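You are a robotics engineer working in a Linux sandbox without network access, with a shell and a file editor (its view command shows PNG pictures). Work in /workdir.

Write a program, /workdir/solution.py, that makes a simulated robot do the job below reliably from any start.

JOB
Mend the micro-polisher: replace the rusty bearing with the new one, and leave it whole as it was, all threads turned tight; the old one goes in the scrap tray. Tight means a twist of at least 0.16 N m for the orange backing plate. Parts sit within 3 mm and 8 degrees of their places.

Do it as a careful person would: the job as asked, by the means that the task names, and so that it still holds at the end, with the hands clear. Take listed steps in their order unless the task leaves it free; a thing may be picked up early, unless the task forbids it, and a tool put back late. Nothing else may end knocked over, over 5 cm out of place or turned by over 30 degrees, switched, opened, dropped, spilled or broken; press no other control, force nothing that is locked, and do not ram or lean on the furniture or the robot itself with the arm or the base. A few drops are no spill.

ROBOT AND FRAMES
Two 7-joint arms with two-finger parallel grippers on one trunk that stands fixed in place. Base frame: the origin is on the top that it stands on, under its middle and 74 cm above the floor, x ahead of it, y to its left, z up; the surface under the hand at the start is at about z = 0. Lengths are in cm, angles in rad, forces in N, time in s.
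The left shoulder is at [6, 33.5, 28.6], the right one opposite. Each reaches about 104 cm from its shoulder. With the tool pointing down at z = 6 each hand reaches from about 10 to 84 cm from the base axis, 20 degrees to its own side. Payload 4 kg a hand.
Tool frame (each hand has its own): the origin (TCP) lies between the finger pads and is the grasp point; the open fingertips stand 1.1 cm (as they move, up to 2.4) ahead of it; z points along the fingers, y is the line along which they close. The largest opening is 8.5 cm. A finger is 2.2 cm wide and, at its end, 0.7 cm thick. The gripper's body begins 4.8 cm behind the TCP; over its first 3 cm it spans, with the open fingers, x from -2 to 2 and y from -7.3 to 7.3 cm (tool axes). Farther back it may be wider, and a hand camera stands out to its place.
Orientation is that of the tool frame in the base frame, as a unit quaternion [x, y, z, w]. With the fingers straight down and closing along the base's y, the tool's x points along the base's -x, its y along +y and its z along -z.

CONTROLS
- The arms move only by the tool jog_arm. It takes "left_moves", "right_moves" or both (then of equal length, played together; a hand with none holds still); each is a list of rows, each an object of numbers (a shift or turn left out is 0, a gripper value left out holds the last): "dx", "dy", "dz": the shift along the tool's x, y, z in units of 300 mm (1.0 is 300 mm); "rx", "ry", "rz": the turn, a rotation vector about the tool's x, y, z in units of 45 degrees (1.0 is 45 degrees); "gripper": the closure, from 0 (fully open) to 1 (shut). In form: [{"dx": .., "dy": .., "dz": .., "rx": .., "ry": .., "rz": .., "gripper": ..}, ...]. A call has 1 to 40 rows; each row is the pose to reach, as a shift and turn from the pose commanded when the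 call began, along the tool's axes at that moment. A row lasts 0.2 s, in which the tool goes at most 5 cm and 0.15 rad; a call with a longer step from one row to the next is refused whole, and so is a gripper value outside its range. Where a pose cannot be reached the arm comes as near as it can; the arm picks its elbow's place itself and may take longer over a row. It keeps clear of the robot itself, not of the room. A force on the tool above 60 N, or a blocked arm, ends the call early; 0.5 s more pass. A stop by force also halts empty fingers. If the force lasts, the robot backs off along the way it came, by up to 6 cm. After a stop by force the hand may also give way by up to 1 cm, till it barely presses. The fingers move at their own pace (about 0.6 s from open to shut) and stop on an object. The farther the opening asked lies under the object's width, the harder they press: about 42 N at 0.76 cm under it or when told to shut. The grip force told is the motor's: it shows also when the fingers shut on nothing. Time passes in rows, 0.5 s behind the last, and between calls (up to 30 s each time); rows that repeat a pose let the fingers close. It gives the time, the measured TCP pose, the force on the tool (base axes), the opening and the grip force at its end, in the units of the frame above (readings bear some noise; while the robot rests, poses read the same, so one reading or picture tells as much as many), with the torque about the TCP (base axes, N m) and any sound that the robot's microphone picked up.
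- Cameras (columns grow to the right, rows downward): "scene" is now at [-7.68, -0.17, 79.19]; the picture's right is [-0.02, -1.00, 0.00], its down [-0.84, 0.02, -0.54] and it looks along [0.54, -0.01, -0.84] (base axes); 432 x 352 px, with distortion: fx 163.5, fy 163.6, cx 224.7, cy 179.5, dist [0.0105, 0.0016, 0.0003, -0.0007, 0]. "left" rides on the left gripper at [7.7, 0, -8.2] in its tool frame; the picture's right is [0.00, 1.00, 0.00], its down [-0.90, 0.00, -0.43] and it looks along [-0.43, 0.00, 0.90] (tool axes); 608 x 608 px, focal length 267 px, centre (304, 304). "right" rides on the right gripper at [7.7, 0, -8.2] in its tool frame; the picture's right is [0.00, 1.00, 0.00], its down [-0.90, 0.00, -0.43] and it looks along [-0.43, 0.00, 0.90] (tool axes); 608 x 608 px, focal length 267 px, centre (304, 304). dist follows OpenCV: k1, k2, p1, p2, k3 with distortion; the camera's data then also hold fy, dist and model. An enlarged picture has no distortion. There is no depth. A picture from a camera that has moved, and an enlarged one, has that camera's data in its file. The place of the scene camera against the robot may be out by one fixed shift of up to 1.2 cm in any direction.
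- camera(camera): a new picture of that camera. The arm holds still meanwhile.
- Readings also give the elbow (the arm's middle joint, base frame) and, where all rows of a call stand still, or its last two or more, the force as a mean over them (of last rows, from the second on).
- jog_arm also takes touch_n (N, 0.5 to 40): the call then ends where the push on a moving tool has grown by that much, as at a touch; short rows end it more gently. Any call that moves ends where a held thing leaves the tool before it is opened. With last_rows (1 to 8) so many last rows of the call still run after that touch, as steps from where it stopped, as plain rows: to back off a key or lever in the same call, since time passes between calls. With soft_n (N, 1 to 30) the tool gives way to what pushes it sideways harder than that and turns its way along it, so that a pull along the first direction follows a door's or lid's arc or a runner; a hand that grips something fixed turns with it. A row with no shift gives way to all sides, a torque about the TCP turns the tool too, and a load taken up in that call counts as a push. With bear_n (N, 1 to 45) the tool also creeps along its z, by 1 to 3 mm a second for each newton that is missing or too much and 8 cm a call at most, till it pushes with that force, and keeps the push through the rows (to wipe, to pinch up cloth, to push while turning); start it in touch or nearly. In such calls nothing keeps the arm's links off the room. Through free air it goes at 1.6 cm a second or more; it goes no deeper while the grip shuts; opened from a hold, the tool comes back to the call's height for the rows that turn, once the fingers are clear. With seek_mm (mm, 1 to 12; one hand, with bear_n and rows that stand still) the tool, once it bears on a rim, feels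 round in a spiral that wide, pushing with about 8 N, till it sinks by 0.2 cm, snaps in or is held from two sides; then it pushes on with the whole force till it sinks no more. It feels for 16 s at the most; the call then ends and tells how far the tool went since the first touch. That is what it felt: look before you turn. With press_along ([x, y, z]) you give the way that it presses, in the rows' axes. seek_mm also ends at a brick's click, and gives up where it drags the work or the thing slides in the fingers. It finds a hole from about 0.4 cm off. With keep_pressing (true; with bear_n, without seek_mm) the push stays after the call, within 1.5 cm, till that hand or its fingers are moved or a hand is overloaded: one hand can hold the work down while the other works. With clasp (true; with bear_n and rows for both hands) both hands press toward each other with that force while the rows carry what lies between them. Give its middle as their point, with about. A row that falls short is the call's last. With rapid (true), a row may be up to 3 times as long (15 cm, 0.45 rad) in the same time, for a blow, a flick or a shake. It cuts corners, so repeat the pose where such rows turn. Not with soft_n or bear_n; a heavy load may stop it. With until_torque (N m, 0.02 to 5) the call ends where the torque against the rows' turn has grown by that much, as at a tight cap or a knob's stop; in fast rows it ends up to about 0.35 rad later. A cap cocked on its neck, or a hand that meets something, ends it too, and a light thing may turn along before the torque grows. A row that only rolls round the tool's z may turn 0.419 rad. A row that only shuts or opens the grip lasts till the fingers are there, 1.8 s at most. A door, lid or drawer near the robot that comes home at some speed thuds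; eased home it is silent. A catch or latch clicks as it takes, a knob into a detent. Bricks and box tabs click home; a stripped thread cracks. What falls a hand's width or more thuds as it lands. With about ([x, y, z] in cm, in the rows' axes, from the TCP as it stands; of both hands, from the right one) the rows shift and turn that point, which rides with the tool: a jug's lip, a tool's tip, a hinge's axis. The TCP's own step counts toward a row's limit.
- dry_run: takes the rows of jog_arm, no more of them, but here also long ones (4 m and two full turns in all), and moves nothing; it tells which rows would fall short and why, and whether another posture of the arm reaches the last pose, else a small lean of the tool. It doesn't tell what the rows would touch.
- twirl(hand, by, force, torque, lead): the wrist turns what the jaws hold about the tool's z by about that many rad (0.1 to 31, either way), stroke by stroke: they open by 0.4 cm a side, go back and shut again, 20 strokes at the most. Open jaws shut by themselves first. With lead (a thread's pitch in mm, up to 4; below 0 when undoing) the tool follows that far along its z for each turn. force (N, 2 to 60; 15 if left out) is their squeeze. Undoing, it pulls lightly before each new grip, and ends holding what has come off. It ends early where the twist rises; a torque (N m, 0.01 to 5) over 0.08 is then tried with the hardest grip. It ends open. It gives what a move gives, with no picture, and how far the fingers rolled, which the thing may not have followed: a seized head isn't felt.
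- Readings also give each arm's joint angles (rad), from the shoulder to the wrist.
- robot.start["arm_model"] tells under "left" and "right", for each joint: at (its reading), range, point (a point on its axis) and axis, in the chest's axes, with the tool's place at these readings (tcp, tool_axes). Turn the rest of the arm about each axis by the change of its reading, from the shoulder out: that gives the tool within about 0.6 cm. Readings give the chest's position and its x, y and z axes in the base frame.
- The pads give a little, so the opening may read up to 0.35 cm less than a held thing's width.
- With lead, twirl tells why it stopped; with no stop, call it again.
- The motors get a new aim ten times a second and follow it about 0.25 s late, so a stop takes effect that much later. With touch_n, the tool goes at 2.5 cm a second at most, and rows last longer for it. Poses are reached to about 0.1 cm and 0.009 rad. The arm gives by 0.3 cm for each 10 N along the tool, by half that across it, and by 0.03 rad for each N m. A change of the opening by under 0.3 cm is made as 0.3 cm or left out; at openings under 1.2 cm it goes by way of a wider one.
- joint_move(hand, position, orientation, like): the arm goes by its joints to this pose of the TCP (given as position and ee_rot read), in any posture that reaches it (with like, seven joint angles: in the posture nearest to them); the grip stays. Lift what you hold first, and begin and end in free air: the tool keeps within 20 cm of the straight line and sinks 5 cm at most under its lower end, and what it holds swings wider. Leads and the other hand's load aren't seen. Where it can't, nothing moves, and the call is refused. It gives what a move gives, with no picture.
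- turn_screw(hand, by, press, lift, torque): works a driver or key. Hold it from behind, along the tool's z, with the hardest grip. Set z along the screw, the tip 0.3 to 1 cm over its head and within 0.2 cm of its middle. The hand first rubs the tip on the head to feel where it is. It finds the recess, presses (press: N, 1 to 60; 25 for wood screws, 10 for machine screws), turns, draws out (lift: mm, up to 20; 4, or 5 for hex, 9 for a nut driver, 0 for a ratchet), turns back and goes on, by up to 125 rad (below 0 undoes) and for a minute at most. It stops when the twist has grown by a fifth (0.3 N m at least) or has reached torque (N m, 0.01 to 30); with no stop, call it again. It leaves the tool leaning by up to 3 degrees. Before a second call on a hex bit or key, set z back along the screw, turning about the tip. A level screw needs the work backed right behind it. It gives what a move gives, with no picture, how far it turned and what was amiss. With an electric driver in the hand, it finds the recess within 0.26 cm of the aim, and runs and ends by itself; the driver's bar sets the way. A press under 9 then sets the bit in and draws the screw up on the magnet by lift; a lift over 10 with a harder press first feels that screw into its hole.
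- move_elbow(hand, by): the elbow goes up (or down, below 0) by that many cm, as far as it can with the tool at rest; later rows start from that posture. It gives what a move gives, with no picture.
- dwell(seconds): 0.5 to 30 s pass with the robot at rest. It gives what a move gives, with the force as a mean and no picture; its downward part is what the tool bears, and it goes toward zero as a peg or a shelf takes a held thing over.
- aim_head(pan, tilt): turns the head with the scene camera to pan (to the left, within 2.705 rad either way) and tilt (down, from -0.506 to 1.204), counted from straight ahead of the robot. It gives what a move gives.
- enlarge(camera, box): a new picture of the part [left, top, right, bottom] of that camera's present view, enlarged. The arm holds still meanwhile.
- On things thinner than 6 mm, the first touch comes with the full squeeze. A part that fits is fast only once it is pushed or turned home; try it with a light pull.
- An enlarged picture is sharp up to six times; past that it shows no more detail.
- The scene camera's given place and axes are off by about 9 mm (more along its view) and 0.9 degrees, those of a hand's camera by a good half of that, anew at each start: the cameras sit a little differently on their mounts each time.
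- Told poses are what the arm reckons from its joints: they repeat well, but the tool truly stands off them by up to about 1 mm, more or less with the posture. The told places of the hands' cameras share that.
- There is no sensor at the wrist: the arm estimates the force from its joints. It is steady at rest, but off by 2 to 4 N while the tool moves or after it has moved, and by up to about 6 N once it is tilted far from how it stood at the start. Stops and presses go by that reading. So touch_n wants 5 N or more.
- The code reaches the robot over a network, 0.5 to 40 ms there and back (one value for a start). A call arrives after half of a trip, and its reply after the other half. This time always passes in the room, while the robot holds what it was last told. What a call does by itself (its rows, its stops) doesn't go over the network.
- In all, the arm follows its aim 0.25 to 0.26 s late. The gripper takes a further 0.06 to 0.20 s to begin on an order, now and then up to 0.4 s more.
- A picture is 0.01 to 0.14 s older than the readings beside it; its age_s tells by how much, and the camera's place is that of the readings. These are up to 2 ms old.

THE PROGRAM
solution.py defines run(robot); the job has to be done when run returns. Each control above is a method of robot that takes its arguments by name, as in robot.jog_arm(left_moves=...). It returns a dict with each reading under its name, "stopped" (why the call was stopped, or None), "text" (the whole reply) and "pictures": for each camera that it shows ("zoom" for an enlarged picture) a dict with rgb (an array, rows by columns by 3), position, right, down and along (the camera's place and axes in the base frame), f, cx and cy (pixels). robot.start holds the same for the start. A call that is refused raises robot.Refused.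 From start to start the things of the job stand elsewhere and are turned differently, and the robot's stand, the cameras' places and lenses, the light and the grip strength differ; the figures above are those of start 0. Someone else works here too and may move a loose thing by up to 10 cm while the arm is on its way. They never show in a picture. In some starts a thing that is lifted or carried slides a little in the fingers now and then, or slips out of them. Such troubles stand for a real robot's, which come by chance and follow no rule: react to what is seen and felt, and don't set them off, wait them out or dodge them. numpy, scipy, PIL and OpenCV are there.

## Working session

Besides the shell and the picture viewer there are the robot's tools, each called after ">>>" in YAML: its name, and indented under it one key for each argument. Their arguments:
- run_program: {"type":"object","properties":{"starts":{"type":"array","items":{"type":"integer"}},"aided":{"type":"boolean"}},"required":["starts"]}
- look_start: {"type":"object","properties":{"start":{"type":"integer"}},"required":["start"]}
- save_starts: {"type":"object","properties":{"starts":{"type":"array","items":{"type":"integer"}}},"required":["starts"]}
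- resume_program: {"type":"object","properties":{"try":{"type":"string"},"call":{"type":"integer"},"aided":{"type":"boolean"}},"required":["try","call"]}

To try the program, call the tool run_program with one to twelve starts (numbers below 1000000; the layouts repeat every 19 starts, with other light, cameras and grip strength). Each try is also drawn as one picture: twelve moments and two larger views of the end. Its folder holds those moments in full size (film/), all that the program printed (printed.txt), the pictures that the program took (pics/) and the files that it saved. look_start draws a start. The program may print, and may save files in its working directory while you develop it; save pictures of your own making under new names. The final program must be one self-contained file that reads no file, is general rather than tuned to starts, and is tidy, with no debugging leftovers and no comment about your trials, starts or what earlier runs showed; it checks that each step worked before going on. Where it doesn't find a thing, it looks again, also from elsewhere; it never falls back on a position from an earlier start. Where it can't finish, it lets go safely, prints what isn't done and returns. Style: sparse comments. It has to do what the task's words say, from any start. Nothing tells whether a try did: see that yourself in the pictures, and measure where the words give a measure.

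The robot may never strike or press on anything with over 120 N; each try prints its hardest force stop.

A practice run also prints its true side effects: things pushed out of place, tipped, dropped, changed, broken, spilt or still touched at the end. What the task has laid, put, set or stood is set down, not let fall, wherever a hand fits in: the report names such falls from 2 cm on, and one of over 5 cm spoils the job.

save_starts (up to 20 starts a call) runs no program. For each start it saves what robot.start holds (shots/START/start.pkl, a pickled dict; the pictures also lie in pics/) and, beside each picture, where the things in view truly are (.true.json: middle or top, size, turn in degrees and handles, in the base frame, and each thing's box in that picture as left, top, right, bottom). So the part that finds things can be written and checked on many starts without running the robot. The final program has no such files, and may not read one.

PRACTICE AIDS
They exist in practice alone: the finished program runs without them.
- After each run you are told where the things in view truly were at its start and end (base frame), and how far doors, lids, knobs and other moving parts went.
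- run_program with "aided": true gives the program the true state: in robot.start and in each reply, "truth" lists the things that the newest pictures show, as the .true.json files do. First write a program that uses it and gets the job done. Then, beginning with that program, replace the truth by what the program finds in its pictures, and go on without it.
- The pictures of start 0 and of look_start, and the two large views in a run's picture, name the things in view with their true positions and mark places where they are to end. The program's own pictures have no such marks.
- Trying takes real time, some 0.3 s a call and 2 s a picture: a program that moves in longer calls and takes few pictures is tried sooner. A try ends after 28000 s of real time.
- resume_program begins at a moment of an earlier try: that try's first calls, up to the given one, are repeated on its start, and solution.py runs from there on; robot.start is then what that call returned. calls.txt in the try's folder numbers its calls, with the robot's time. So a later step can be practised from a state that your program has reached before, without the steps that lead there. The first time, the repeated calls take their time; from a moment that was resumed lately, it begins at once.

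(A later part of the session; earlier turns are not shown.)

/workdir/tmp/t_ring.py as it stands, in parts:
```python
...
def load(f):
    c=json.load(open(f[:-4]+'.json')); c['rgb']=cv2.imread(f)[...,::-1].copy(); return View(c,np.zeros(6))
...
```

>>> run_program:
  starts: [53,55,57,58]

```text
start 53: the program ran to its end; ended at 871 s after 534 calls; force stops 0; side effects: none; picture: runs/030_start53/film.png
truly, at the start (base frame, cm): micro-polisher middle [36.2, 1.4, 5.8], turned -42.0 degrees; new bearing middle [61.4, -6.4, 1.1], turned 29.0 degrees; bearing cover middle [43.5, -5.2, 6.8], turned -42.0 degrees; blue dust seal middle [43.5, -5.2, 8.0], turned -42.0 degrees; brass counterweight middle [43.8, -5.5, 9.0], turned -42.0 degrees; white spacer middle [43.5, -5.2, 10.0], turned -42.0 degrees; orange backing plate middle [43.5, -5.2, 11.9], turned -42.0 degrees; yellow foam pad middle [43.5, -5.2, 14.2], turned -42.0 degrees; scrap tray top [65.1, 10.3, 0.4], turned -7.0 degrees; polisher leaflet middle [48.4, 30.4, 13.3], turned 4.0 degrees; scrap tray middle [65.1, 10.3, 1.2], turned -7.0 degrees; teal parts tray middle [61.4, -6.4, 0.6], turned 29.0 degrees; garage door section middle [51.1, 57.6, 42.7], turned to -0.0 degrees (shut 0.0, open 95.0)
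truly, at the end (base frame, cm): micro-polisher middle [36.4, 1.1, 5.8], turned -42.0 degrees; new bearing middle [43.6, -5.5, 6.3], turned 18.0 degrees; bearing cover middle [43.7, -5.6, 6.8], turned -42.0 degrees; blue dust seal middle [43.5, -5.2, 11.3], turned 23.0 degrees; brass counterweight middle [54.1, -20.8, 0.6], turned -42.0 degrees; white spacer middle [35.0, -17.0, 0.5], turned -42.0 degrees; orange backing plate middle [49.0, 5.0, 1.3], turned -40.0 degrees; yellow foam pad middle [44.0, -17.0, 1.0], turned -42.0 degrees; rusty bearing middle [27.9, -14.0, 0.7], turned -43.0 degrees; scrap tray top [65.1, 10.3, 0.4], turned -7.0 degrees; garage door section middle [51.1, 57.6, 42.7], turned to -0.0 degrees (shut 0.0, open 95.0)
truly, parts that move: garage door section turns from 0 (shut) to 95 (open) degrees: -0 at the start, -0 to -0 on the way, -0 at the end
Stopped: the dust seal could not be brought to its place. Not done: fit the dust seal; fit the counterweight; fit the spacer; fit the backing plate; fit the foam pad; leave the rusty bearing in the scrap tray, hands clear.

start 55: the program ran to its end; ended at 991 s after 594 calls; force stops 0; side effects: none; picture: runs/030_start55/film.png
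truly, at the start (base frame, cm): micro-polisher middle [38.0, -3.1, 5.8], turned 45.0 degrees; new bearing middle [62.8, -2.7, 1.1], turned 2.0 degrees; bearing cover middle [44.8, 3.9, 6.8], turned 45.0 degrees; blue dust seal middle [44.8, 3.9, 8.0], turned 45.0 degrees; brass counterweight middle [45.2, 4.3, 9.0], turned 45.0 degrees; white spacer middle [44.8, 3.9, 10.0], turned 45.0 degrees; orange backing plate middle [44.8, 3.9, 11.9], turned 45.0 degrees; yellow foam pad middle [44.8, 3.9, 14.2], turned 45.0 degrees; scrap tray top [65.9, 10.5, 0.4], turned 1.0 degrees; polisher leaflet middle [49.9, 30.0, 13.3], turned 7.0 degrees; teal parts tray middle [62.8, -2.7, 0.6], turned 2.0 degrees
truly, at the end (base frame, cm): micro-polisher middle [38.3, -2.7, 5.8], turned 46.0 degrees; new bearing middle [45.1, 4.3, 6.3], turned 3.0 degrees; bearing cover middle [45.2, 4.3, 6.8], turned 52.0 degrees; blue dust seal middle [45.1, 4.3, 8.0], turned 32.0 degrees; brass counterweight middle [45.5, 4.6, 9.0], turned 46.0 degrees; white spacer middle [45.2, 4.3, 10.0], turned 31.0 degrees; orange backing plate middle [45.1, 4.3, 11.9], turned 134.0 degrees; yellow foam pad middle [45.1, 4.3, 14.2], turned 46.0 degrees; rusty bearing middle [66.0, 10.7, 1.1], turned 45.0 degrees; scrap tray top [65.9, 10.5, 0.4], turned 1.0 degrees; garage door section middle [51.1, 57.6, 42.7], turned to -0.0 degrees (shut 0.0, open 95.0)
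truly, parts that move: garage door section turns from 0 (shut) to 95 (open) degrees: -0 at the start, -0 to -0 on the way, -0 at the end

start 57: the program ran to its end; ended at 991 s after 595 calls; force stops 0; side effects: none; picture: runs/030_start57/film.png
truly, at the start (base frame, cm): micro-polisher middle [37.7, 1.3, 5.8], turned 41.0 degrees; new bearing middle [63.1, -4.7, 1.1], turned -14.0 degrees; bearing cover middle [45.1, 7.8, 6.8], turned 41.0 degrees; blue dust seal middle [45.1, 7.8, 8.0], turned 41.0 degrees; brass counterweight middle [45.5, 8.1, 9.0], turned 41.0 degrees; white spacer middle [45.1, 7.8, 10.0], turned 41.0 degrees; orange backing plate middle [45.1, 7.8, 11.9], turned 41.0 degrees; yellow foam pad middle [45.1, 7.8, 14.2], turned 41.0 degrees; scrap tray top [63.2, 10.1, 0.4], turned -1.0 degrees; polisher leaflet middle [40.5, 29.1, 13.3], turned -6.0 degrees; garage door section middle [51.1, 57.6, 42.7], turned to -0.0 degrees (shut 0.0, open 95.0); teal parts tray middle [63.1, -4.7, 0.6], turned -14.0 degrees; scrap tray middle [63.2, 10.1, 1.2], turned -1.0 degrees
truly, at the end (base frame, cm): micro-polisher middle [38.0, 1.7, 5.8], turned 41.0 degrees; new bearing middle [45.4, 8.2, 6.3], turned -18.0 degrees; bearing cover middle [45.4, 8.2, 6.8], turned 53.0 degrees; blue dust seal middle [45.4, 8.2, 8.0], turned 48.0 degrees; brass counterweight middle [45.8, 8.6, 9.0], turned 43.0 degrees; white spacer middle [45.5, 8.2, 10.0], turned 9.0 degrees; orange backing plate middle [45.4, 8.2, 11.9], turned 86.0 degrees; yellow foam pad middle [45.4, 8.2, 14.2], turned 40.0 degrees; rusty bearing middle [63.3, 10.0, 1.1], turned 45.0 degrees; scrap tray top [63.2, 10.1, 0.4], turned -1.0 degrees; garage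 door section middle [51.1, 57.6, 42.7], turned to -0.0 degrees (shut 0.0, open 95.0)
truly, parts that move: garage door section turns from 0 (shut) to 95 (open) degrees: -0 at the start, -0 to -0 on the way, -0 at the end; garage door section turns from 0 (shut) to 95 (open) degrees: -0 at the start, -0 to -0 on the way, -0 at the end; garage door section turns from 0 (shut) to 95 (open) degrees: -0 at the start, -0 to -0 on the way, -0 at the end

start 58: the program ran to its end; ended at 1034 s after 612 calls; force stops 0; side effects: none; picture: runs/030_start58/film.png
truly, at the start (base frame, cm): micro-polisher middle [40.4, -4.4, 5.8], turned -16.0 degrees; new bearing middle [65.5, -6.2, 1.1], turned 0.0 degrees; bearing cover middle [49.8, -7.2, 6.8], turned -16.0 degrees; blue dust seal middle [49.8, -7.2, 8.0], turned -16.0 degrees; brass counterweight middle [50.3, -7.3, 9.0], turned -16.0 degrees; white spacer middle [49.8, -7.2, 10.0], turned -16.0 degrees; orange backing plate middle [49.8, -7.2, 11.9], turned -16.0 degrees; yellow foam pad middle [49.8, -7.2, 14.2], turned -16.0 degrees; scrap tray top [66.9, 7.6, 0.4], turned 3.0 degrees; polisher leaflet middle [48.3, 28.1, 13.3], turned 0.0 degrees; scrap tray middle [66.9, 7.6, 1.2], turned 3.0 degrees; teal parts tray middle [65.5, -6.2, 0.6], turned 0.0 degrees
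truly, at the end (base frame, cm): micro-polisher middle [40.8, -5.0, 5.8], turned -17.0 degrees; bearing cover middle [50.1, -7.8, 6.8], turned -16.0 degrees; blue dust seal middle [50.2, -7.8, 8.0], turned -19.0 degrees; brass counterweight middle [50.7, -7.9, 9.0], turned -17.0 degrees; white spacer middle [50.1, -7.8, 10.0], turned -18.0 degrees; orange backing plate middle [50.2, -7.8, 11.9], turned 56.0 degrees; yellow foam pad middle [50.2, -7.8, 14.2], turned -17.0 degrees; rusty bearing middle [67.0, 7.7, 1.1], turned -2.0 degrees; scrap tray top [66.9, 7.6, 0.4], turned 3.0 degrees; garage door section middle [51.1, 57.6, 42.7], turned to -0.0 degrees (shut 0.0, open 95.0); garage door section middle [51.0, 58.3, 88.5], turned to 0.0 degrees (shut 0.0, open 95.0)
truly, parts that move: garage door section turns from 0 (shut) to 95 (open) degrees: -0 at the start, -0 to -0 on the way, -0 at the end; garage door section turns from 0 (shut) to 95 (open) degrees: -0 at the start, -0 to -0 on the way, -0 at the end; garage door section turns from 0 (shut) to 95 (open) degrees: 0 at the start, 0 to 0 on the way, 0 at the end
```

```bash
cd /workdir; ls runs/030_start53 runs/030_start53/pics | head -150; cat runs/030_start53/printed.txt
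```

```text
runs/030_start53:
calls.txt
film
film.png
pics
printed.txt
solution.py

runs/030_start53/pics:
000_left.json
000_left.png
000_right.json
000_right.png
000_scene.json
000_scene.png
007_left.json
007_left.png
008_right.json
008_right.png
011_left.json
011_left.png
012_right.json
012_right.png
024_zoom.json
024_zoom.png
028_zoom.json
028_zoom.png
031_zoom.json
031_zoom.png
035_zoom.json
035_zoom.png
038_zoom.json
038_zoom.png
051_zoom.json
051_zoom.png
054_zoom.json
054_zoom.png
058_zoom.json
058_zoom.png
061_zoom.json
061_zoom.png
065_zoom.json
065_zoom.png
087_zoom.json
087_zoom.png
096_zoom.json
096_zoom.png
125_zoom.json
125_zoom.png
203_zoom.json
203_zoom.png
227_zoom.json
227_zoom.png
254_zoom.json
254_zoom.png
282_zoom.json
282_zoom.png
309_zoom.json
309_zoom.png
344_zoom.json
344_zoom.png
355_zoom.json
355_zoom.png
357_zoom.json
357_zoom.png
365_zoom.json
365_zoom.png
375_zoom.json
375_zoom.png
381_zoom.json
381_zoom.png
389_zoom.json
389_zoom.png
394_zoom.json
394_zoom.png
404_zoom.json
404_zoom.png
406_zoom.json
406_zoom.png
415_zoom.json
415_zoom.png
422_zoom.json
422_zoom.png
431_zoom.json
431_zoom.png
433_zoom.json
433_zoom.png
441_zoom.json
441_zoom.png
444_zoom.json
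444_zoom.png
456_zoom.json
456_zoom.png
459_zoom.json
459_zoom.png
469_zoom.json
469_zoom.png
472_zoom.json
472_zoom.png
477_zoom.json
477_zoom.png
481_zoom.json
481_zoom.png
484_zoom.json
484_zoom.png
487_zoom.json
487_zoom.png
490_zoom.json
490_zoom.png
494_zoom.json
494_zoom.png
497_zoom.json
497_zoom.png
500_zoom.json
500_zoom.png
503_zoom.json
503_zoom.png
516_zoom.json
516_zoom.png
519_zoom.json
519_zoom.png
523_zoom.json
523_zoom.png
526_zoom.json
526_zoom.png
529_zoom.json
529_zoom.png
532_zoom.json
532_zoom.png
535_zoom.json
535_zoom.png
538_zoom.json
538_zoom.png
541_zoom.json
541_zoom.png
544_zoom.json
544_zoom.png
553_zoom.json
553_zoom.png
556_zoom.json
556_zoom.png
559_zoom.json
559_zoom.png
562_zoom.json
562_zoom.png
565_zoom.json
565_zoom.png
568_zoom.json
568_zoom.png
571_zoom.json
Stopped: the dust seal could not be brought to its place. Not done: fit the dust seal; fit the counterweight; fit the spacer; fit the backing plate; fit the foam pad; leave the rusty bearing in the scrap tray, hands clear.
```

View /workdir/runs/030_start53/film.png

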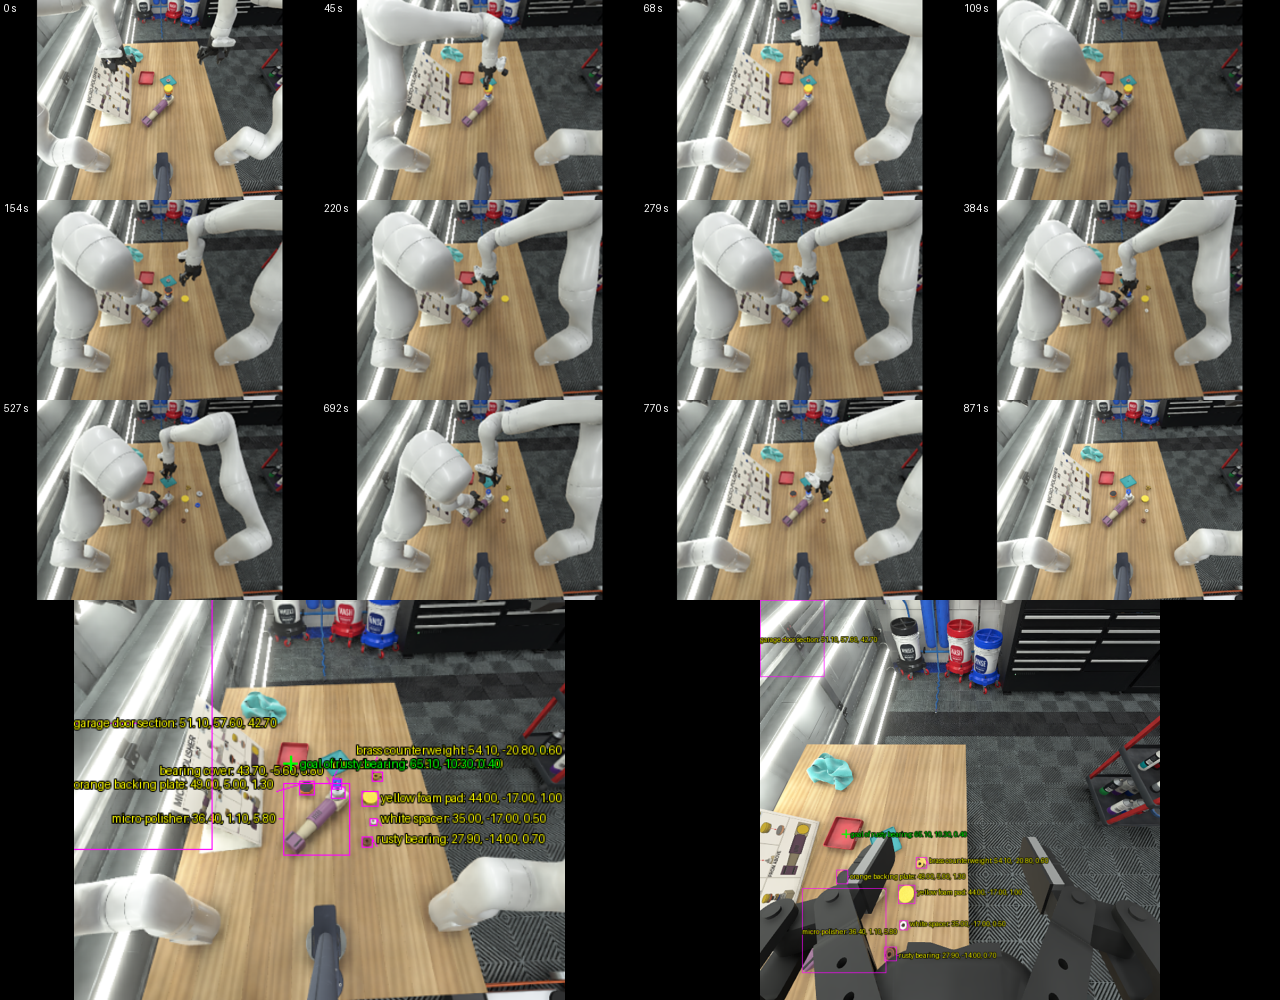

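```bash
cd /workdir; wc -l runs/030_start53/calls.txt; sed -n 360,450p runs/030_start53/calls.txt | cut -c1-260
```

```text
534 runs/030_start53/calls.txt
360 594.8 s enlarge
361 595.9 s jog_arm
362 600.4 s jog_arm
363 604.5 s jog_arm
364 608.0 s jog_arm
365 609.5 s jog_arm
366 610.5 s jog_arm
367 611.2 s jog_arm
368 612.0 s jog_arm
369 612.0 s enlarge
370 615.4 s jog_arm
371 616.3 s jog_arm
372 618.0 s jog_arm
373 619.3 s jog_arm
374 620.0 s jog_arm
375 620.0 s enlarge
376 621.1 s jog_arm
377 623.4 s jog_arm
378 624.1 s jog_arm
379 625.4 s jog_arm
380 626.9 s jog_arm
381 628.4 s jog_arm
382 629.9 s jog_arm
383 630.6 s jog_arm
384 630.6 s enlarge
385 631.5 s jog_arm
386 631.5 s enlarge
387 632.9 s jog_arm
388 635.5 s jog_arm
389 639.0 s jog_arm
390 640.7 s jog_arm
391 641.4 s jog_arm
392 642.1 s jog_arm
393 642.8 s jog_arm
394 642.8 s enlarge
395 643.7 s jog_arm
396 644.4 s jog_arm
397 644.4 s enlarge
398 647.4 s jog_arm
399 649.0 s jog_arm
400 650.0 s jog_arm
401 652.9 s jog_arm
402 655.8 s jog_arm
403 657.3 s jog_arm
404 659.8 s jog_arm
405 660.5 s jog_arm
406 661.2 s jog_arm
407 661.9 s jog_arm
408 661.9 s enlarge
409 662.9 s jog_arm
410 663.6 s jog_arm
411 663.6 s enlarge
412 668.6 s jog_arm
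413 670.1 s jog_arm
414 671.6 s jog_arm
415 673.1 s jog_arm
416 674.6 s jog_arm
417 675.3 s jog_arm
418 676.0 s jog_arm
419 676.9 s jog_arm
420 677.6 s jog_arm
421 677.6 s enlarge
422 678.7 s jog_arm
423 679.4 s jog_arm
424 679.4 s enlarge
425 684.6 s jog_arm
426 685.3 s jog_arm
427 686.0 s jog_arm
428 686.7 s jog_arm
429 686.7 s enlarge
430 691.9 s jog_arm
431 692.5 s jog_arm
432 692.6 s enlarge
433 695.5 s jog_arm
434 696.2 s jog_arm
435 696.2 s enlarge
436 699.4 s jog_arm
437 700.1 s jog_arm
438 700.1 s enlarge
439 703.0 s jog_arm
440 703.7 s jog_arm
441 703.7 s enlarge
442 710.0 s jog_arm
443 710.7 s jog_arm
444 711.4 s jog_arm
445 711.4 s enlarge
446 714.2 s jog_arm
447 714.9 s jog_arm
448 714.9 s enlarge
449 720.0 s jog_arm
450 721.5 s jog_arm
```

```bash
cd /workdir; cat src/a_core.py; cat src/c_parts.py
```

```text
"""Replace the micro-polisher's bearing: one hand holds the body down, the other strips and rebuilds the spindle.

Lengths are in cm, angles in rad. A hand's heading is the direction, seen from above, of its camera side.
"""
from contextlib import suppress
from dataclasses import dataclass, replace
from functools import partial
from itertools import product

import cv2
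import numpy as np
from scipy.optimize import least_squares
from scipy.spatial.transform import Rotation as Rot

UP = np.array([0.0, 0.0, 1.0])
OPEN = 8.5
STILL = np.zeros(3), np.zeros(3)


class Trouble(Exception):
    """A step that could not be made to work."""


def wrap(angle):
    return (angle + np.pi) % (2 * np.pi) - np.pi


def unit(angle):
    return np.array([np.cos(angle), np.sin(angle)])


def direction(vector):
    return np.arctan2(vector[1], vector[0])


def at(xy, z):
    return np.array([xy[0], xy[1], z], float)


def upright(heading, lean=0.0):
    """Fingers down, their tips leaning toward the camera side by `lean`."""
    return Rot.from_euler('z', heading + np.pi) * Rot.from_euler('y', np.pi + lean)


def fingertip(opening):
    """How far the fingertips stand ahead of the TCP."""
    return np.sqrt(5.71 ** 2 - (opening / 2 - 0.492) ** 2) - 3.244


class Arm:
    """Kinematics from the arm model that the robot tells."""

    def __init__(self, start, name):
        model = start['arm_model'][name]
        origin, axes = np.array(start['chest position']), np.array(start['chest axes'])
        self.side = 1 if name == 'left' else -1
        self.zero, self.range = np.array(model['at']), np.array(model['range'])
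        self.points = np.array(model['point']) @ axes + origin
        self.axes = np.array(model['axis']) @ axes
        self.axes /= np.linalg.norm(self.axes, axis=1)[:, None]
        self.tcp = np.array(model['tcp']) @ axes + origin
        self.tool = (np.array(model['tool_axes']) @ axes).T
        self.shoulder = self.points[1]
        self.upper, self.fore, self.wrist = np.linalg.norm(
            np.diff([*self.points[1:6:2], self.tcp], axis=0), axis=1)

    def forward(self, joints):
        turns = Rot.from_rotvec(self.axes * (joints - self.zero)[:, None]).as_matrix()
        rot, shift, points = np.eye(3), np.zeros(3), []
        for point, turn in zip(self.points, turns):
            points.append(rot @ point + shift)
            shift = shift + rot @ (point - turn @ point)
            rot = rot @ turn
        return rot @ self.tcp + shift, rot @ self.tool, np.array(points)

    def azimuth(self, pos):
        return direction(pos[:2] - self.shoulder[:2])

    def elbow(self, wrist):
        """The highest elbow for a wrist point."""
        span = np.linalg.norm(wrist - self.shoulder)
        way = (wrist - self.shoulder) / span
        along = min((self.upper ** 2 - self.fore ** 2 + span ** 2) / (2 * span), self.upper)
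        rise = UP - way * way[2]
        return self.shoulder + along * way + np.sqrt(self.upper ** 2 - along ** 2) * rise / np.linalg.norm(rise)

    def within_reach(self, pos, rot):
        """The nearest place to `pos` that leaves the elbow a little bent."""
        way = pos - self.wrist * rot.apply(UP) - self.shoulder
        return pos - way * max(1 - (self.upper + self.fore - 2.0) / np.linalg.norm(way), 0)

    def posture(self, pos, rot):
        """Joint angles for a pose with the elbow high, and how far they miss it."""
        elbow = self.elbow(pos - self.wrist * rot.apply(UP))
        goal = rot.as_matrix()

        def miss(joints):
            tcp, tool, points = self.forward(joints)
            return np.r_[tcp - pos, 30 * Rot.from_matrix(tool @ goal.T).as_rotvec(),
                         0.01 * (points[3] - elbow), 0.03 * joints[[2, 4]]]

        low, high = self.range[:, 0] + 0.12, self.range[:, 1] - 0.12
        guesses = [[-self.side * self.azimuth(pos), 0.5, 0, 1.4, 0, 1.2, roll] for roll in (-2.0, 2.0)]
        fits = [least_squares(miss, np.clip(guess, low + 0.01, high - 0.01), bounds=(low, high), max_nfev=40)
                for guess in guesses]
        best = min(fits, key=lambda fit: fit.cost)
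        return best.x, np.linalg.norm(best.fun[:6])


class Hand:
    def __init__(self, robot, name):
        self.robot, self.name = robot, name
        self.arm = Arm(robot.start, name)
        self.read(robot.start)
        self.aim = self.pos, self.rot
        self.camera_error, self.calibrated = np.zeros(6), False
        self.wood = self.held = self.dropped = None
        self.first_picture = robot.start['pictures'][name]
        view = View(self.first_picture, self.camera_error)
        self.mount = self.rot.inv().apply(view.pos - self.pos), self.rot.inv().apply(view.axes)

    def read(self, reply):
        self.pos = np.array(reply[self.name + '_position'], float)
        self.rot = Rot.from_quat(reply[self.name + '_ee_rot'])
        self.joints = np.array(reply[self.name + '_joint angles'], float)
        self.force = np.array(reply[self.name + '_contact_force'], float)
        self.twist = reply[self.name + '_ft_torque'][2]
        self.opening, self.grip_force = reply[self.name + '_opening'], reply[self.name + '_grip_force']
        self.stopped = reply.get('stopped') or ('out of reach' if 'out of reach' in reply.get('text', '') else None)
        dev_read(self, reply)  #DEV

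    @property
    def heading(self):
        return direction(self.rot.apply([1, 0, 0]))

    @property
    def roll(self):
        """The last joint's angle, counted like the heading."""
        return -self.arm.side * self.joints[6]

    def jog(self, steps, **options):
        """Play (shift, turn) steps given in tool axes; True if the call ran to its end."""
        rows = [dict(zip(('dx', 'dy', 'dz', 'rx', 'ry', 'rz'),
                         map(float, np.r_[np.divide(shift, 30), np.divide(turn, np.pi / 4)]))) for shift, turn in steps]
        self.read(self.robot.jog_arm(**{self.name + '_moves': rows}, **options))
        pos, rot = self.aim
        shift, turn = steps[-1]
        self.aim = pos + rot.apply(shift), rot * Rot.from_rotvec(turn)
        off = np.linalg.norm(self.aim[0] - self.pos) > 0.18 or (self.aim[1].inv() * self.rot).magnitude() > 0.02
        if self.stopped or off:
            self.aim = self.pos, self.rot
        if self.stopped and 'left the tool' in self.stopped:
            self.dropped = self.pos
        dev_jog(self, steps, options)  #DEV
        return not self.stopped

    def path(self, pos, rot, stride):
        """Steps along a straight line, turning whichever way keeps the last joint in range."""
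        start, base = self.aim
        heading, goal = (direction(r.apply([1, 0, 0])) for r in (base, rot))
        swing = wrap(self.arm.azimuth(pos) - self.arm.azimuth(start))
        turn = wrap(goal - heading)
        if abs(turn) > 0.3 and abs(self.roll + turn - swing) > np.pi:
            turn -= 2 * np.pi * np.sign(self.roll + turn - swing)
        lean = (base.inv() * Rot.from_euler('z', -turn) * rot).as_rotvec()
        count = int(np.ceil(max(np.linalg.norm(pos - start) / stride, (abs(turn) + np.linalg.norm(lean)) / 0.14, 1)))
        return [(start + (pos - start) * k / count,
                 Rot.from_euler('z', turn * k / count) * base * Rot.from_rotvec(lean * k / count))
                for k in range(1, count + 1)]

    def slide(self, pos, rot=None, stride=4.0, **options):
        """Go straight to a pose; True unless something ended the move early."""
        poses = self.path(np.asarray(pos, float), self.aim[1] if rot is None else rot, stride)
        for first in range(0, len(poses), 20):
            start, base = self.aim
            steps = [(base.inv().apply(p - start), (base.inv() * r).as_rotvec()) for p, r in poses[first:first + 20]]
            if not self.jog(steps, **options):
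                return False
        return True

    def feel(self, pos, stride, force):
        """Go toward a place; False if something is in the way. The force reading wavers, so a touch must repeat."""
        for count in range(8):
            before = self.pos
            if self.slide(pos, stride=stride, touch_n=force):
                return True
            if count and np.linalg.norm(self.pos - before) < 0.15:
                break
        return False

    def move(self, pos, rot=None, within=0.2):
        """Go to a pose through free air and make sure of having got there."""
        rot = self.aim[1] if rot is None else rot
        for _ in range(3):
            if np.linalg.norm(self.pos - pos) < within and (self.rot.inv() * rot).magnitude() < 0.025:
                return
            if self.slide(pos, rot):
                self.aim = 0.4 * self.aim[0] + 0.6 * self.pos, self.aim[1]
            elif 'left the tool' not in self.stopped:
                break
        if np.linalg.norm(self.pos - pos) > 0.5:
            raise Trouble(f'the {self.name} hand could not get to its place ({self.stopped})')

    def push(self, shift, rows=3):
        """Shift the aim, whatever resists, and read the force at rest."""
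        shift = self.rot.inv().apply(shift)
        return self.jog([(shift * min(k / rows, 1), np.zeros(3)) for k in range(1, rows + 3)])

    def turn(self, angle, step, pitch, **options):
        """Turn about the tool's axis, anticlockwise from above, following a right-hand thread."""
        count = int(np.ceil(abs(angle) / step))
        return self.jog([(-UP * pitch * part / (2 * np.pi), -UP * part)
                         for part in angle * np.arange(1, count + 1) / count], **options)

    def wiggle(self, twist):
        """Pull a little way while twisting out and back, which eases a tight fit; the tighter, the shorter the way."""
        rise = np.clip(1.8 + 0.08 * self.force[2], 0.45, 1.1)
        return self.jog([(-UP * rise * k / 18, -UP * twist * (1 - abs(k % 6 - 3) / 3)) for k in range(1, 19)])

    def rise(self, z):
        if self.pos[2] < z - 0.2:
            self.move(self.arm.within_reach(at(self.aim[0], z), self.rot))

    def swing(self, pos, rot):
        """Go by the joints into the best posture for a pose; for use well above the table."""
        pos = self.arm.within_reach(pos, rot)
        joints, _ = self.arm.posture(pos, rot)
        try:
            self.read(self.robot.joint_move(hand=self.name, position=pos.tolist(), orientation=rot.as_quat().tolist(),
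                                            like=joints.tolist()))
            self.aim = (pos, rot) if np.linalg.norm(self.pos - pos) < 0.18 else (self.pos, self.rot)
            dev_jog(self, 'swing', {})  #DEV
        except self.robot.Refused as refusal:
            log('swing refused', refusal)  #DEV
            self.move(pos, rot)

    def grip(self, opening):
        row = {'gripper': float(np.clip(1 - opening / OPEN, 0, 1))}
        self.read(self.robot.jog_arm(**{self.name + '_moves': [row, row]}))
        dev_jog(self, 'grip %.1f' % opening, {})  #DEV
        return self.opening

    def holds(self):
        if self.held is None:
            return False
        if self.grip_force < 1.0:
            self.jog([STILL] * 3)
        if self.grip_force > 1.0 and (self.held is PAD or abs(self.opening - self.held.width) < 0.3):
            return True
        self.held = None
        return False

    def release(self, part):
        self.grip(min(part.width + 1.6, OPEN))
        self.held = None

    def look(self, point=None, radius=0.0):
        """A picture of the hand's camera; with a point, one enlarged to `radius` round it and taken at rest."""
        if point is None:
            reply = self.robot.camera(camera=self.name)
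            dev_read(self, reply)  #DEV
            return View(reply['pictures'][self.name], self.camera_error)
        self.jog([STILL])
        first, size = self.first_picture, len(self.first_picture['rgb'])
        ray = self.mount[1] @ (self.rot.inv().apply(point - self.pos) - self.mount[0])
        half = int(np.clip(first['f'] * (radius + 0.5) / max(ray[2], 1), size / 12, size / 2))
        middle = np.array([first['cx'], first['cy']]) + first['f'] * ray[:2] / max(ray[2], 1)
        u, v = (int(c) for c in np.clip(middle, half, size - half))
        reply = self.robot.enlarge(camera=self.name, box=[u - half, v - half, u + half, v + half])
        dev_read(self, reply)  #DEV
        return View(reply['pictures']['zoom'], self.camera_error)


class View:
    """A picture with its camera, corrected by the camera's estimated mounting error."""

    def __init__(self, picture, error):
        self.picture = picture
        self.rgb = np.asarray(picture['rgb'], np.uint8)
        told = np.array([picture['right'], picture['down'], picture['along']], float)
        self.pos = np.array(picture['position']) + error[:3] @ told
        self.axes = Rot.from_rotvec(error[3:]).as_matrix() @ told
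        self.f, self.middle = picture['f'], np.array([picture['cx'], picture['cy']]) - 0.5

    def project(self, points):
        rays = (points - self.pos) @ self.axes.T
        return self.middle + self.f * rays[..., :2] / np.maximum(rays[..., 2:], 1e-3)

    def onto(self, point, z):
        """Where the ray through a point meets a height."""
        return self.pos + (point - self.pos) * (z - self.pos[2]) / (point[2] - self.pos[2])

    def sample(self, image, points, outside=0.0):
        """Values of an image of this view's size at the places of a 2-D array of points."""
        pixels = self.project(points).astype(np.float32)
        return cv2.remap(image, pixels[..., 0], pixels[..., 1], cv2.INTER_LINEAR, borderValue=[outside] * 4)

@dataclass(eq=False)
class Part:
    name: str
    radius: float
    height: float
    seat: float         # height of its underside on the polisher
    rings: tuple        # radii of the circles seen on its top
    wall: float         # how far its outer wall reaches down
    inset: float        # fingertips above its underside when gripped
    width: float        # the opening that holds it
    colour: str
    winged: bool = False

    @property
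    def top(self):
        return self.seat + self.height

    @property
    def extent(self):
        return WING if self.winged else self.radius

    @property
    def reach(self):
        """The height of the TCP above its underside when gripped."""
        return self.inset + fingertip(self.width)


PAD = Part('foam pad', 2.68, 2.0, 13.2, (2.59,), 0.96, 0.2, 5.3, 'yellow')
PLATE = Part('backing plate', 2.56, 2.6, 10.6, (2.43, 2.57), 1.0, 1.2, 5.1, 'dark')
SPACER = Part('spacer', 1.1, 1.0, 9.5, (1.1, 0.64), 0.9, 0.2, 2.2, 'pale')
WEIGHT = Part('counterweight', 1.35, 1.1, 8.4, (1.35, 0.55), 1.1, 0.2, 3.8, 'brass', winged=True)
SEAL = Part('dust seal', 1.7, 0.9, 7.5, (1.68, 0.54), 0.8, 0.15, 3.4, 'blue')
COVER = Part('bearing cover', 2.15, 1.4, 6.1, (2.11, 0.55), 1.35, 0.3, 4.28, 'pale')
OLD = Part('rusty bearing', 1.5, 1.4, 5.6, (1.49, 1.22, 0.62), 1.3, 0.6, 3.0, 'rust')
NEW = Part('new bearing', 1.5, 1.4, 5.6, (1.49, 1.22, 0.62), 1.3, 0.6, 2.92, 'red')
TIP = Part('spindle', 0.5, 0.0, 11.6, (0.29,), 1.25, 0.0, 1.0, 'pale')
STACK = [PAD, PLATE, SPACER, WEIGHT, SEAL, COVER]
WING, WING_SPAN = 2.39, 1.07
SHOULDER = 10.5


@dataclass
class Sighting:
    pos: np.ndarray     # middle of the top face
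    yaw: float
    tilt: float
    score: float


def arc(radius, z, middle, span, count):
    angles = middle + span * (np.arange(count) * 2 + 1 - count) / count
    cos, sin, zero = np.cos(angles), np.sin(angles), np.zeros(count)
    return np.c_[radius * cos, radius * sin, zero + z, -sin, cos, zero]


def outline(part, facing):
    """Edge points with their directions, for a camera that stands toward `facing`."""
    if part.winged:
        foot = WING * np.cos(WING_SPAN)
        chord = [[foot, side * v, 0, 0, 1, 0] for side in (-1, 1) for v in np.linspace(1.1, 2.0, 8)]
        return np.r_[arc(part.rings[0], 0, np.pi, 2.3, 28), arc(part.rings[1], 0, 0, np.pi, 20),
                     arc(WING, 0, 0, WING_SPAN, 20), chord]
    rings = [arc(r, 0, 0, np.pi, 40 if r == part.rings[0] else 24) for r in part.rings]
    return np.concatenate(rings + [arc(part.radius, -part.wall, facing, 1.2, 12)])


def edge_field(view, blur):
    """Per pixel, the edge's doubled angle as a vector whose length levels off with the contrast."""
    smooth = cv2.GaussianBlur(view.rgb.astype(np.float32), (0, 0), blur)
    gx, gy = (cv2.Sobel(smooth, cv2.CV_32F, *order, scale=blur * 2.5 / 8) for order in ((1, 0), (0, 1)))
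    xx, yy, xy = (gx * gx).sum(2), (gy * gy).sum(2), (gx * gy).sum(2)
    size = np.sqrt(xx + yy) + 1e-3
    return np.dstack([yy - xx, -2 * xy]) / (size * (size + 25))[..., None]


def edge_score(view, field, edges, places):
    """How well the edges, shifted to each of the places, follow the picture's edges."""
    scores = []
    for some in np.array_split(places, 1 + len(places) // 4000):
        points = some[:, None] + edges[:, :3]
        way = view.project(points + 0.01 * edges[:, 3:]) - view.project(points)
        u, v = way[..., 0], way[..., 1]
        found = view.sample(field, points)
        scores.append(((found[..., 0] * (u * u - v * v) + found[..., 1] * 2 * u * v) / (u * u + v * v + 1e-12)).mean(1))
    return np.concatenate(scores)


def locate(view, part, guess, reach, depth=0.0, yaw=0.0, turn=0.0, tilt=0.0, pivot=0.0, step=0.1, favour=None):
    """Fit a part's outline within `reach` and `depth` of a guess, `turn` of a yaw and `tilt` of level.

    The tilt is about the level axis that lies across the view, turned by `pivot`.
    """
    if part.winged and reach > 1.0:
        hub = locate(view, replace(part, winged=False), guess, reach, step=step, favour=favour)
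        guess, reach, favour = hub.pos, 0.2, None
    sight = view.pos - guess
    ahead = at(unit(direction(sight)), 0)
    across = np.cross(UP, ahead)
    axes, hinge = np.array([ahead, across, sight / sight[2]]), np.cos(pivot) * across + np.sin(pivot) * ahead
    spans = np.array([reach, reach, depth, turn if part.winged else 0.0, tilt])
    steps = step * np.array([1.0, 1.0, 5.0, 1.0, 1.5])
    counts, best = np.ceil(spans / steps).astype(int), np.zeros(5)
    while True:
        field = edge_field(view, max(1.1, 0.6 * steps[0] * view.f / np.linalg.norm(sight)))
        ranges = [b + s * np.arange(-n, n + 1) for b, s, n in zip(best, steps, counts)]
        shifts = np.stack(np.meshgrid(*ranges[:3], indexing='ij'), -1).reshape(-1, 3)
        places = guess + shifts @ axes
        bonus, favour, score = favour(places) if favour else 0.0, None, -np.inf
        for spin, lean in product(*ranges[3:]):
            rot = Rot.from_rotvec(lean * hinge) * Rot.from_euler('z', yaw + spin)
            edges = rot.apply(outline(part, direction(sight) - yaw - spin).reshape(-1, 3)).reshape(-1, 6)
            scores = edge_score(view, field, edges, places)
            k = np.argmax(scores + bonus)
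            if (scores + bonus)[k] > score:
                score, quality, best = (scores + bonus)[k], scores[k], np.r_[shifts[k], spin, lean]
        if steps[0] < 0.015:
            return Sighting(guess + best[:3] @ axes, wrap(yaw + best[3]), best[4], quality)
        steps, counts = steps / 2.2, 3 * (spans > 0)


def refine(view, part, seen, z):
    """Fit again, forgiving a small error in the distance, and place the result at a known height."""
    better = locate(view, part, view.onto(seen.pos, z), 0.2, depth=0.25, yaw=seen.yaw, turn=0.1, step=0.05)
    return replace(better, pos=view.onto(better.pos, z))


def colour_favour(view, part, wood, avoid=()):
    """A bonus for places that show the part's colour, and a bar on places near those to avoid."""
    mask = colour_masks(view, wood)[part.colour]
    face = arc(0.7 * part.radius, 0, 0, np.pi, 12)[:, :3]

    def favour(places):
        bonus = np.concatenate([0.25 * view.sample(mask, some[:, None] + face).mean(1)
                                for some in np.array_split(places, 1 + len(places) // 20000)])
        for place in avoid:
            bonus[np.linalg.norm(places[:, :2] - place, axis=1) < 1.5] = -1.0
        return bonus

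    return favour
```

```bash
cd /workdir; cat tmp/v.py; python - <<'E'
from PIL import Image, ImageDraw
names=['389','394','404','406','415','422','431','433','441','444','456','459']
W=400
im=Image.new('RGB',(W*4,W*3))
for i,n in enumerate(names):
    p=Image.open(f'runs/030_start53/pics/{n}_zoom.png').convert('RGB').resize((W,W))
    ImageDraw.Draw(p).text((4,4),n,fill=(255,255,0))
    im.paste(p,(i%4*W,i//4*W))
im.save('tmp/v53.png')
E
```

```text
import cv2,glob,numpy as np,sys
# v.py run pattern [cols] [size] [first] [last]
f=sorted(glob.glob(f'runs/{sys.argv[1]}*/pics/*{sys.argv[2]}*.png'))
cols=int(sys.argv[3]) if len(sys.argv)>3 else 3
sz=int(sys.argv[4]) if len(sys.argv)>4 else 500
if len(sys.argv)>5: f=f[int(sys.argv[5]):int(sys.argv[6]) if len(sys.argv)>6 else None]
im=[]
for x in f:
    a=cv2.resize(cv2.imread(x),(sz,sz),interpolation=cv2.INTER_AREA); cv2.putText(a,x.split('/')[-1][:-4],(4,16),0,.5,(0,255,0),1); im.append(a)
while len(im)%cols: im.append(im[0]*0)
cv2.imwrite('tmp/v.png',np.vstack([np.hstack(im[i:i+cols]) for i in range(0,len(im),cols)]))
```

View /workdir/tmp/v53.png

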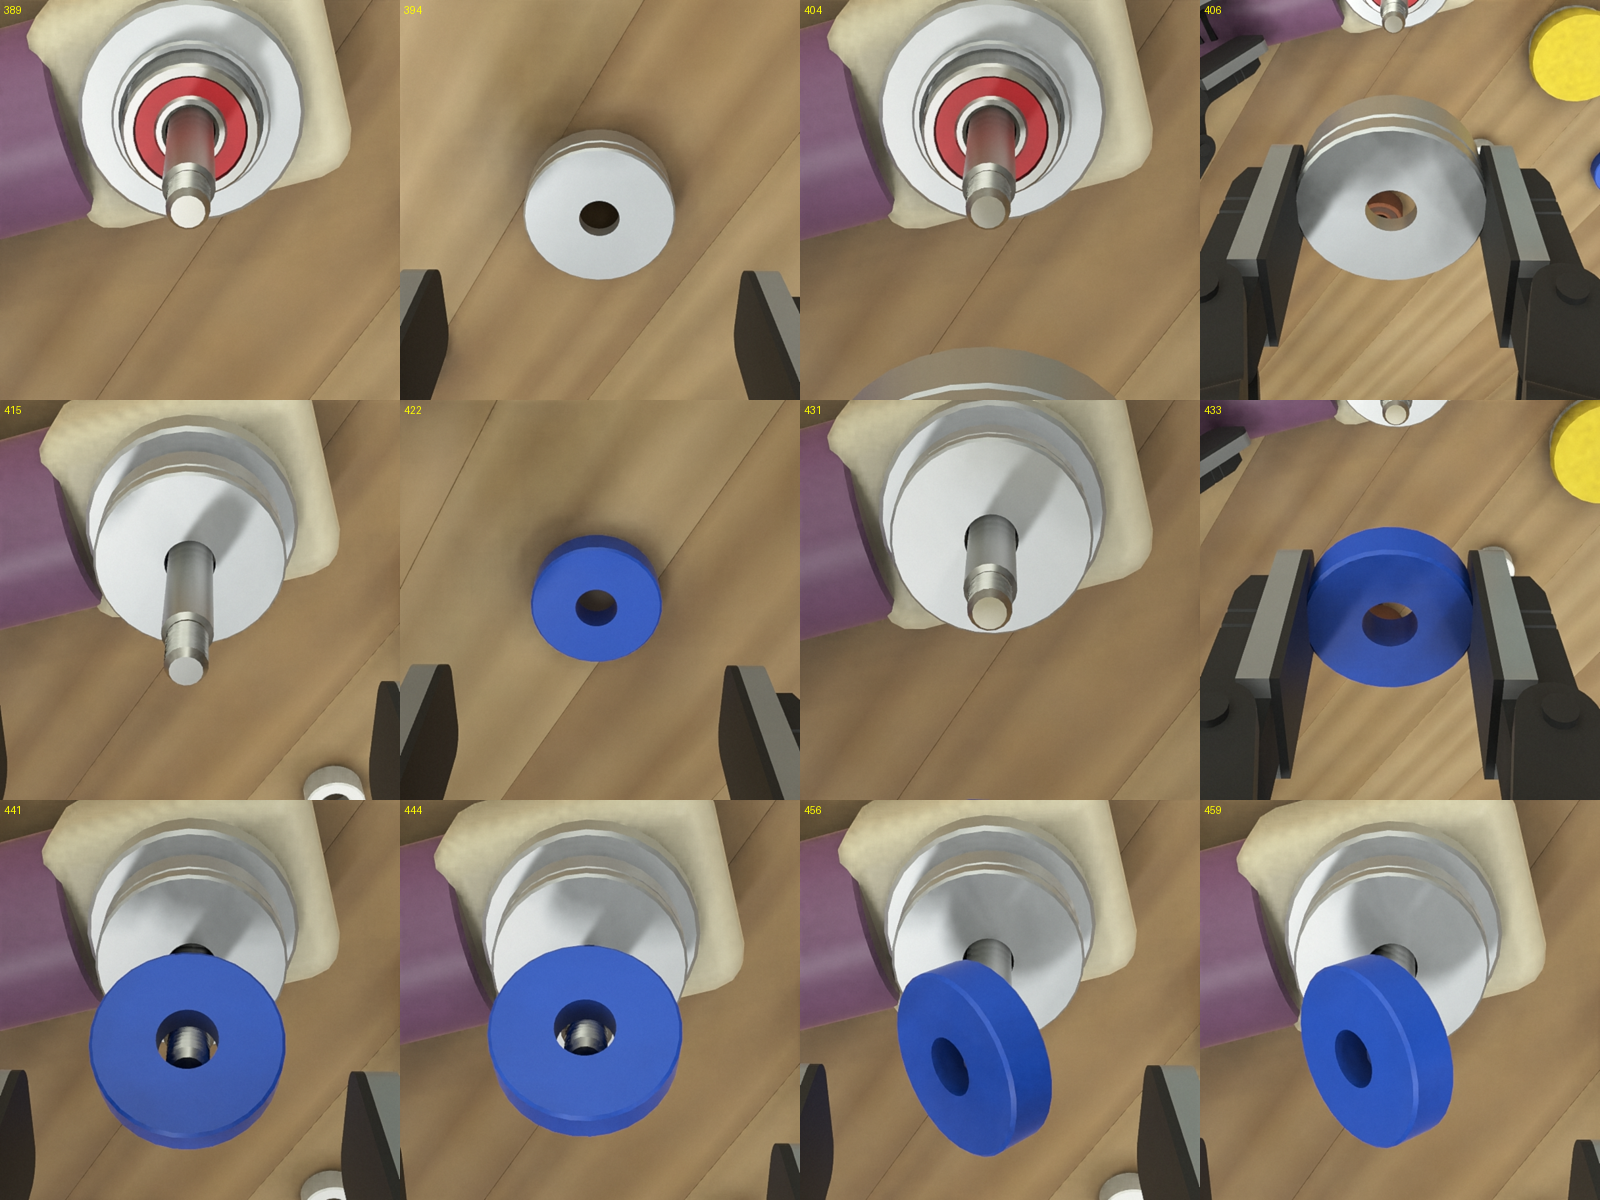

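```bash
cd /workdir; python - <<'E'
import glob,json
calls=[l.split() for l in open('runs/030_start53/calls.txt')]
z=sorted(glob.glob('runs/030_start53/pics/*_zoom.json'))
en=[c for c in calls if c[3]=='enlarge']
print(len(z),len(en))
m={c[0]:f for c,f in zip(en,z)}
prev=0
for c in calls[340:440]:
    t=float(c[1]); s=''
    if c[0] in m:
        d=json.load(open(m[c[0]])); s=m[c[0]].split('/')[-1]+' '+str([round(x,2) for x in d['position']])
    print(c[0],t,'%.1f'%(t-prev),c[3],s); prev=t
E
cat runs/030_start53/pics/441_zoom.json; nproc; uptime; ls runs/030_start53/film
```

```text
66 66
341 573.3 573.3 jog_arm 
342 575.8 2.5 jog_arm 
343 577.2 1.4 jog_arm 
344 577.2 0.0 enlarge 389_zoom.json [48.84, -2.25, 28.13]
345 579.0 1.8 jog_arm 
346 580.7 1.7 jog_arm 
347 582.1 1.4 jog_arm 
348 582.8 0.7 jog_arm 
349 582.8 0.0 enlarge 394_zoom.json [54.58, -24.15, 15.57]
350 584.0 1.2 jog_arm 
351 586.5 2.5 jog_arm 
352 587.1 0.6 jog_arm 
353 588.5 1.4 jog_arm 
354 590.0 1.5 jog_arm 
355 591.4 1.4 jog_arm 
356 593.1 1.7 jog_arm 
357 593.8 0.7 jog_arm 
358 593.8 0.0 enlarge 404_zoom.json [48.85, -2.32, 28.1]
359 594.8 1.0 jog_arm 
360 594.8 0.0 enlarge 406_zoom.json [48.86, -2.32, 28.09]
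361 595.9 1.1 jog_arm 
362 600.4 4.5 jog_arm 
363 604.5 4.1 jog_arm 
364 608.0 3.5 jog_arm 
365 609.5 1.5 jog_arm 
366 610.5 1.0 jog_arm 
367 611.2 0.7 jog_arm 
368 612.0 0.8 jog_arm 
369 612.0 0.0 enlarge 415_zoom.json [50.17, -1.53, 23.11]
370 615.4 3.4 jog_arm 
371 616.3 0.9 jog_arm 
372 618.0 1.7 jog_arm 
373 619.3 1.3 jog_arm 
374 620.0 0.7 jog_arm 
375 620.0 0.0 enlarge 422_zoom.json [45.58, -21.14, 15.0]
376 621.1 1.1 jog_arm 
377 623.4 2.3 jog_arm 
378 624.1 0.7 jog_arm 
379 625.4 1.3 jog_arm 
380 626.9 1.5 jog_arm 
381 628.4 1.5 jog_arm 
382 629.9 1.5 jog_arm 
383 630.6 0.7 jog_arm 
384 630.6 0.0 enlarge 431_zoom.json [48.81, -2.22, 28.07]
385 631.5 0.9 jog_arm 
386 631.5 0.0 enlarge 433_zoom.json [48.81, -2.22, 28.07]
387 632.9 1.4 jog_arm 
388 635.5 2.6 jog_arm 
389 639.0 3.5 jog_arm 
390 640.7 1.7 jog_arm 
391 641.4 0.7 jog_arm 
392 642.1 0.7 jog_arm 
393 642.8 0.7 jog_arm 
394 642.8 0.0 enlarge 441_zoom.json [50.09, -1.45, 23.26]
395 643.7 0.9 jog_arm 
396 644.4 0.7 jog_arm 
397 644.4 0.0 enlarge 444_zoom.json [50.06, -1.54, 25.75]
398 647.4 3.0 jog_arm 
399 649.0 1.6 jog_arm 
400 650.0 1.0 jog_arm 
401 652.9 2.9 jog_arm 
402 655.8 2.9 jog_arm 
403 657.3 1.5 jog_arm 
404 659.8 2.5 jog_arm 
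405 660.5 0.7 jog_arm 
406 661.2 0.7 jog_arm 
407 661.9 0.7 jog_arm 
408 661.9 0.0 enlarge 456_zoom.json [49.91, -1.51, 23.33]
409 662.9 1.0 jog_arm 
410 663.6 0.7 jog_arm 
411 663.6 0.0 enlarge 459_zoom.json [49.91, -1.6, 25.91]
412 668.6 5.0 jog_arm 
413 670.1 1.5 jog_arm 
414 671.6 1.5 jog_arm 
415 673.1 1.5 jog_arm 
416 674.6 1.5 jog_arm 
417 675.3 0.7 jog_arm 
418 676.0 0.7 jog_arm 
419 676.9 0.9 jog_arm 
420 677.6 0.7 jog_arm 
421 677.6 0.0 enlarge 469_zoom.json [50.11, -1.46, 23.2]
422 678.7 1.1 jog_arm 
423 679.4 0.7 jog_arm 
424 679.4 0.0 enlarge 472_zoom.json [50.11, -1.49, 25.73]
425 684.6 5.2 jog_arm 
426 685.3 0.7 jog_arm 
427 686.0 0.7 jog_arm 
428 686.7 0.7 jog_arm 
429 686.7 0.0 enlarge 477_zoom.json [50.27, -1.67, 28.11]
430 691.9 5.2 jog_arm 
431 692.5 0.6 jog_arm 
432 692.6 0.1 enlarge 481_zoom.json [36.87, -1.69, 28.1]
433 695.5 2.9 jog_arm 
434 696.2 0.7 jog_arm 
435 696.2 0.0 enlarge 484_zoom.json [28.57, -7.08, 28.1]
436 699.4 3.2 jog_arm 
437 700.1 0.7 jog_arm 
438 700.1 0.0 enlarge 487_zoom.json [42.35, -10.16, 28.13]
439 703.0 2.9 jog_arm 
440 703.7 0.7 jog_arm 
{"position": [50.09, -1.45, 23.26], "right": [0.5382, -0.8428, -0.0033], "down": [-0.7624, -0.4885, 0.4244], "along": [-0.3593, -0.2259, -0.9055], "f": 1194.8, "cx": 304.0, "cy": 223.5, "age_s": 0.033}2
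 05:56:04 up 1 day,  3:49,  0 users,  load average: 0.00, 0.00, 0.00
00_0s.png
01_45s.png
02_68s.png
03_109s.png
04_154s.png
05_220s.png
06_279s.png
07_384s.png
08_527s.png
09_692s.png
10_770s.png
11_871s.png
```

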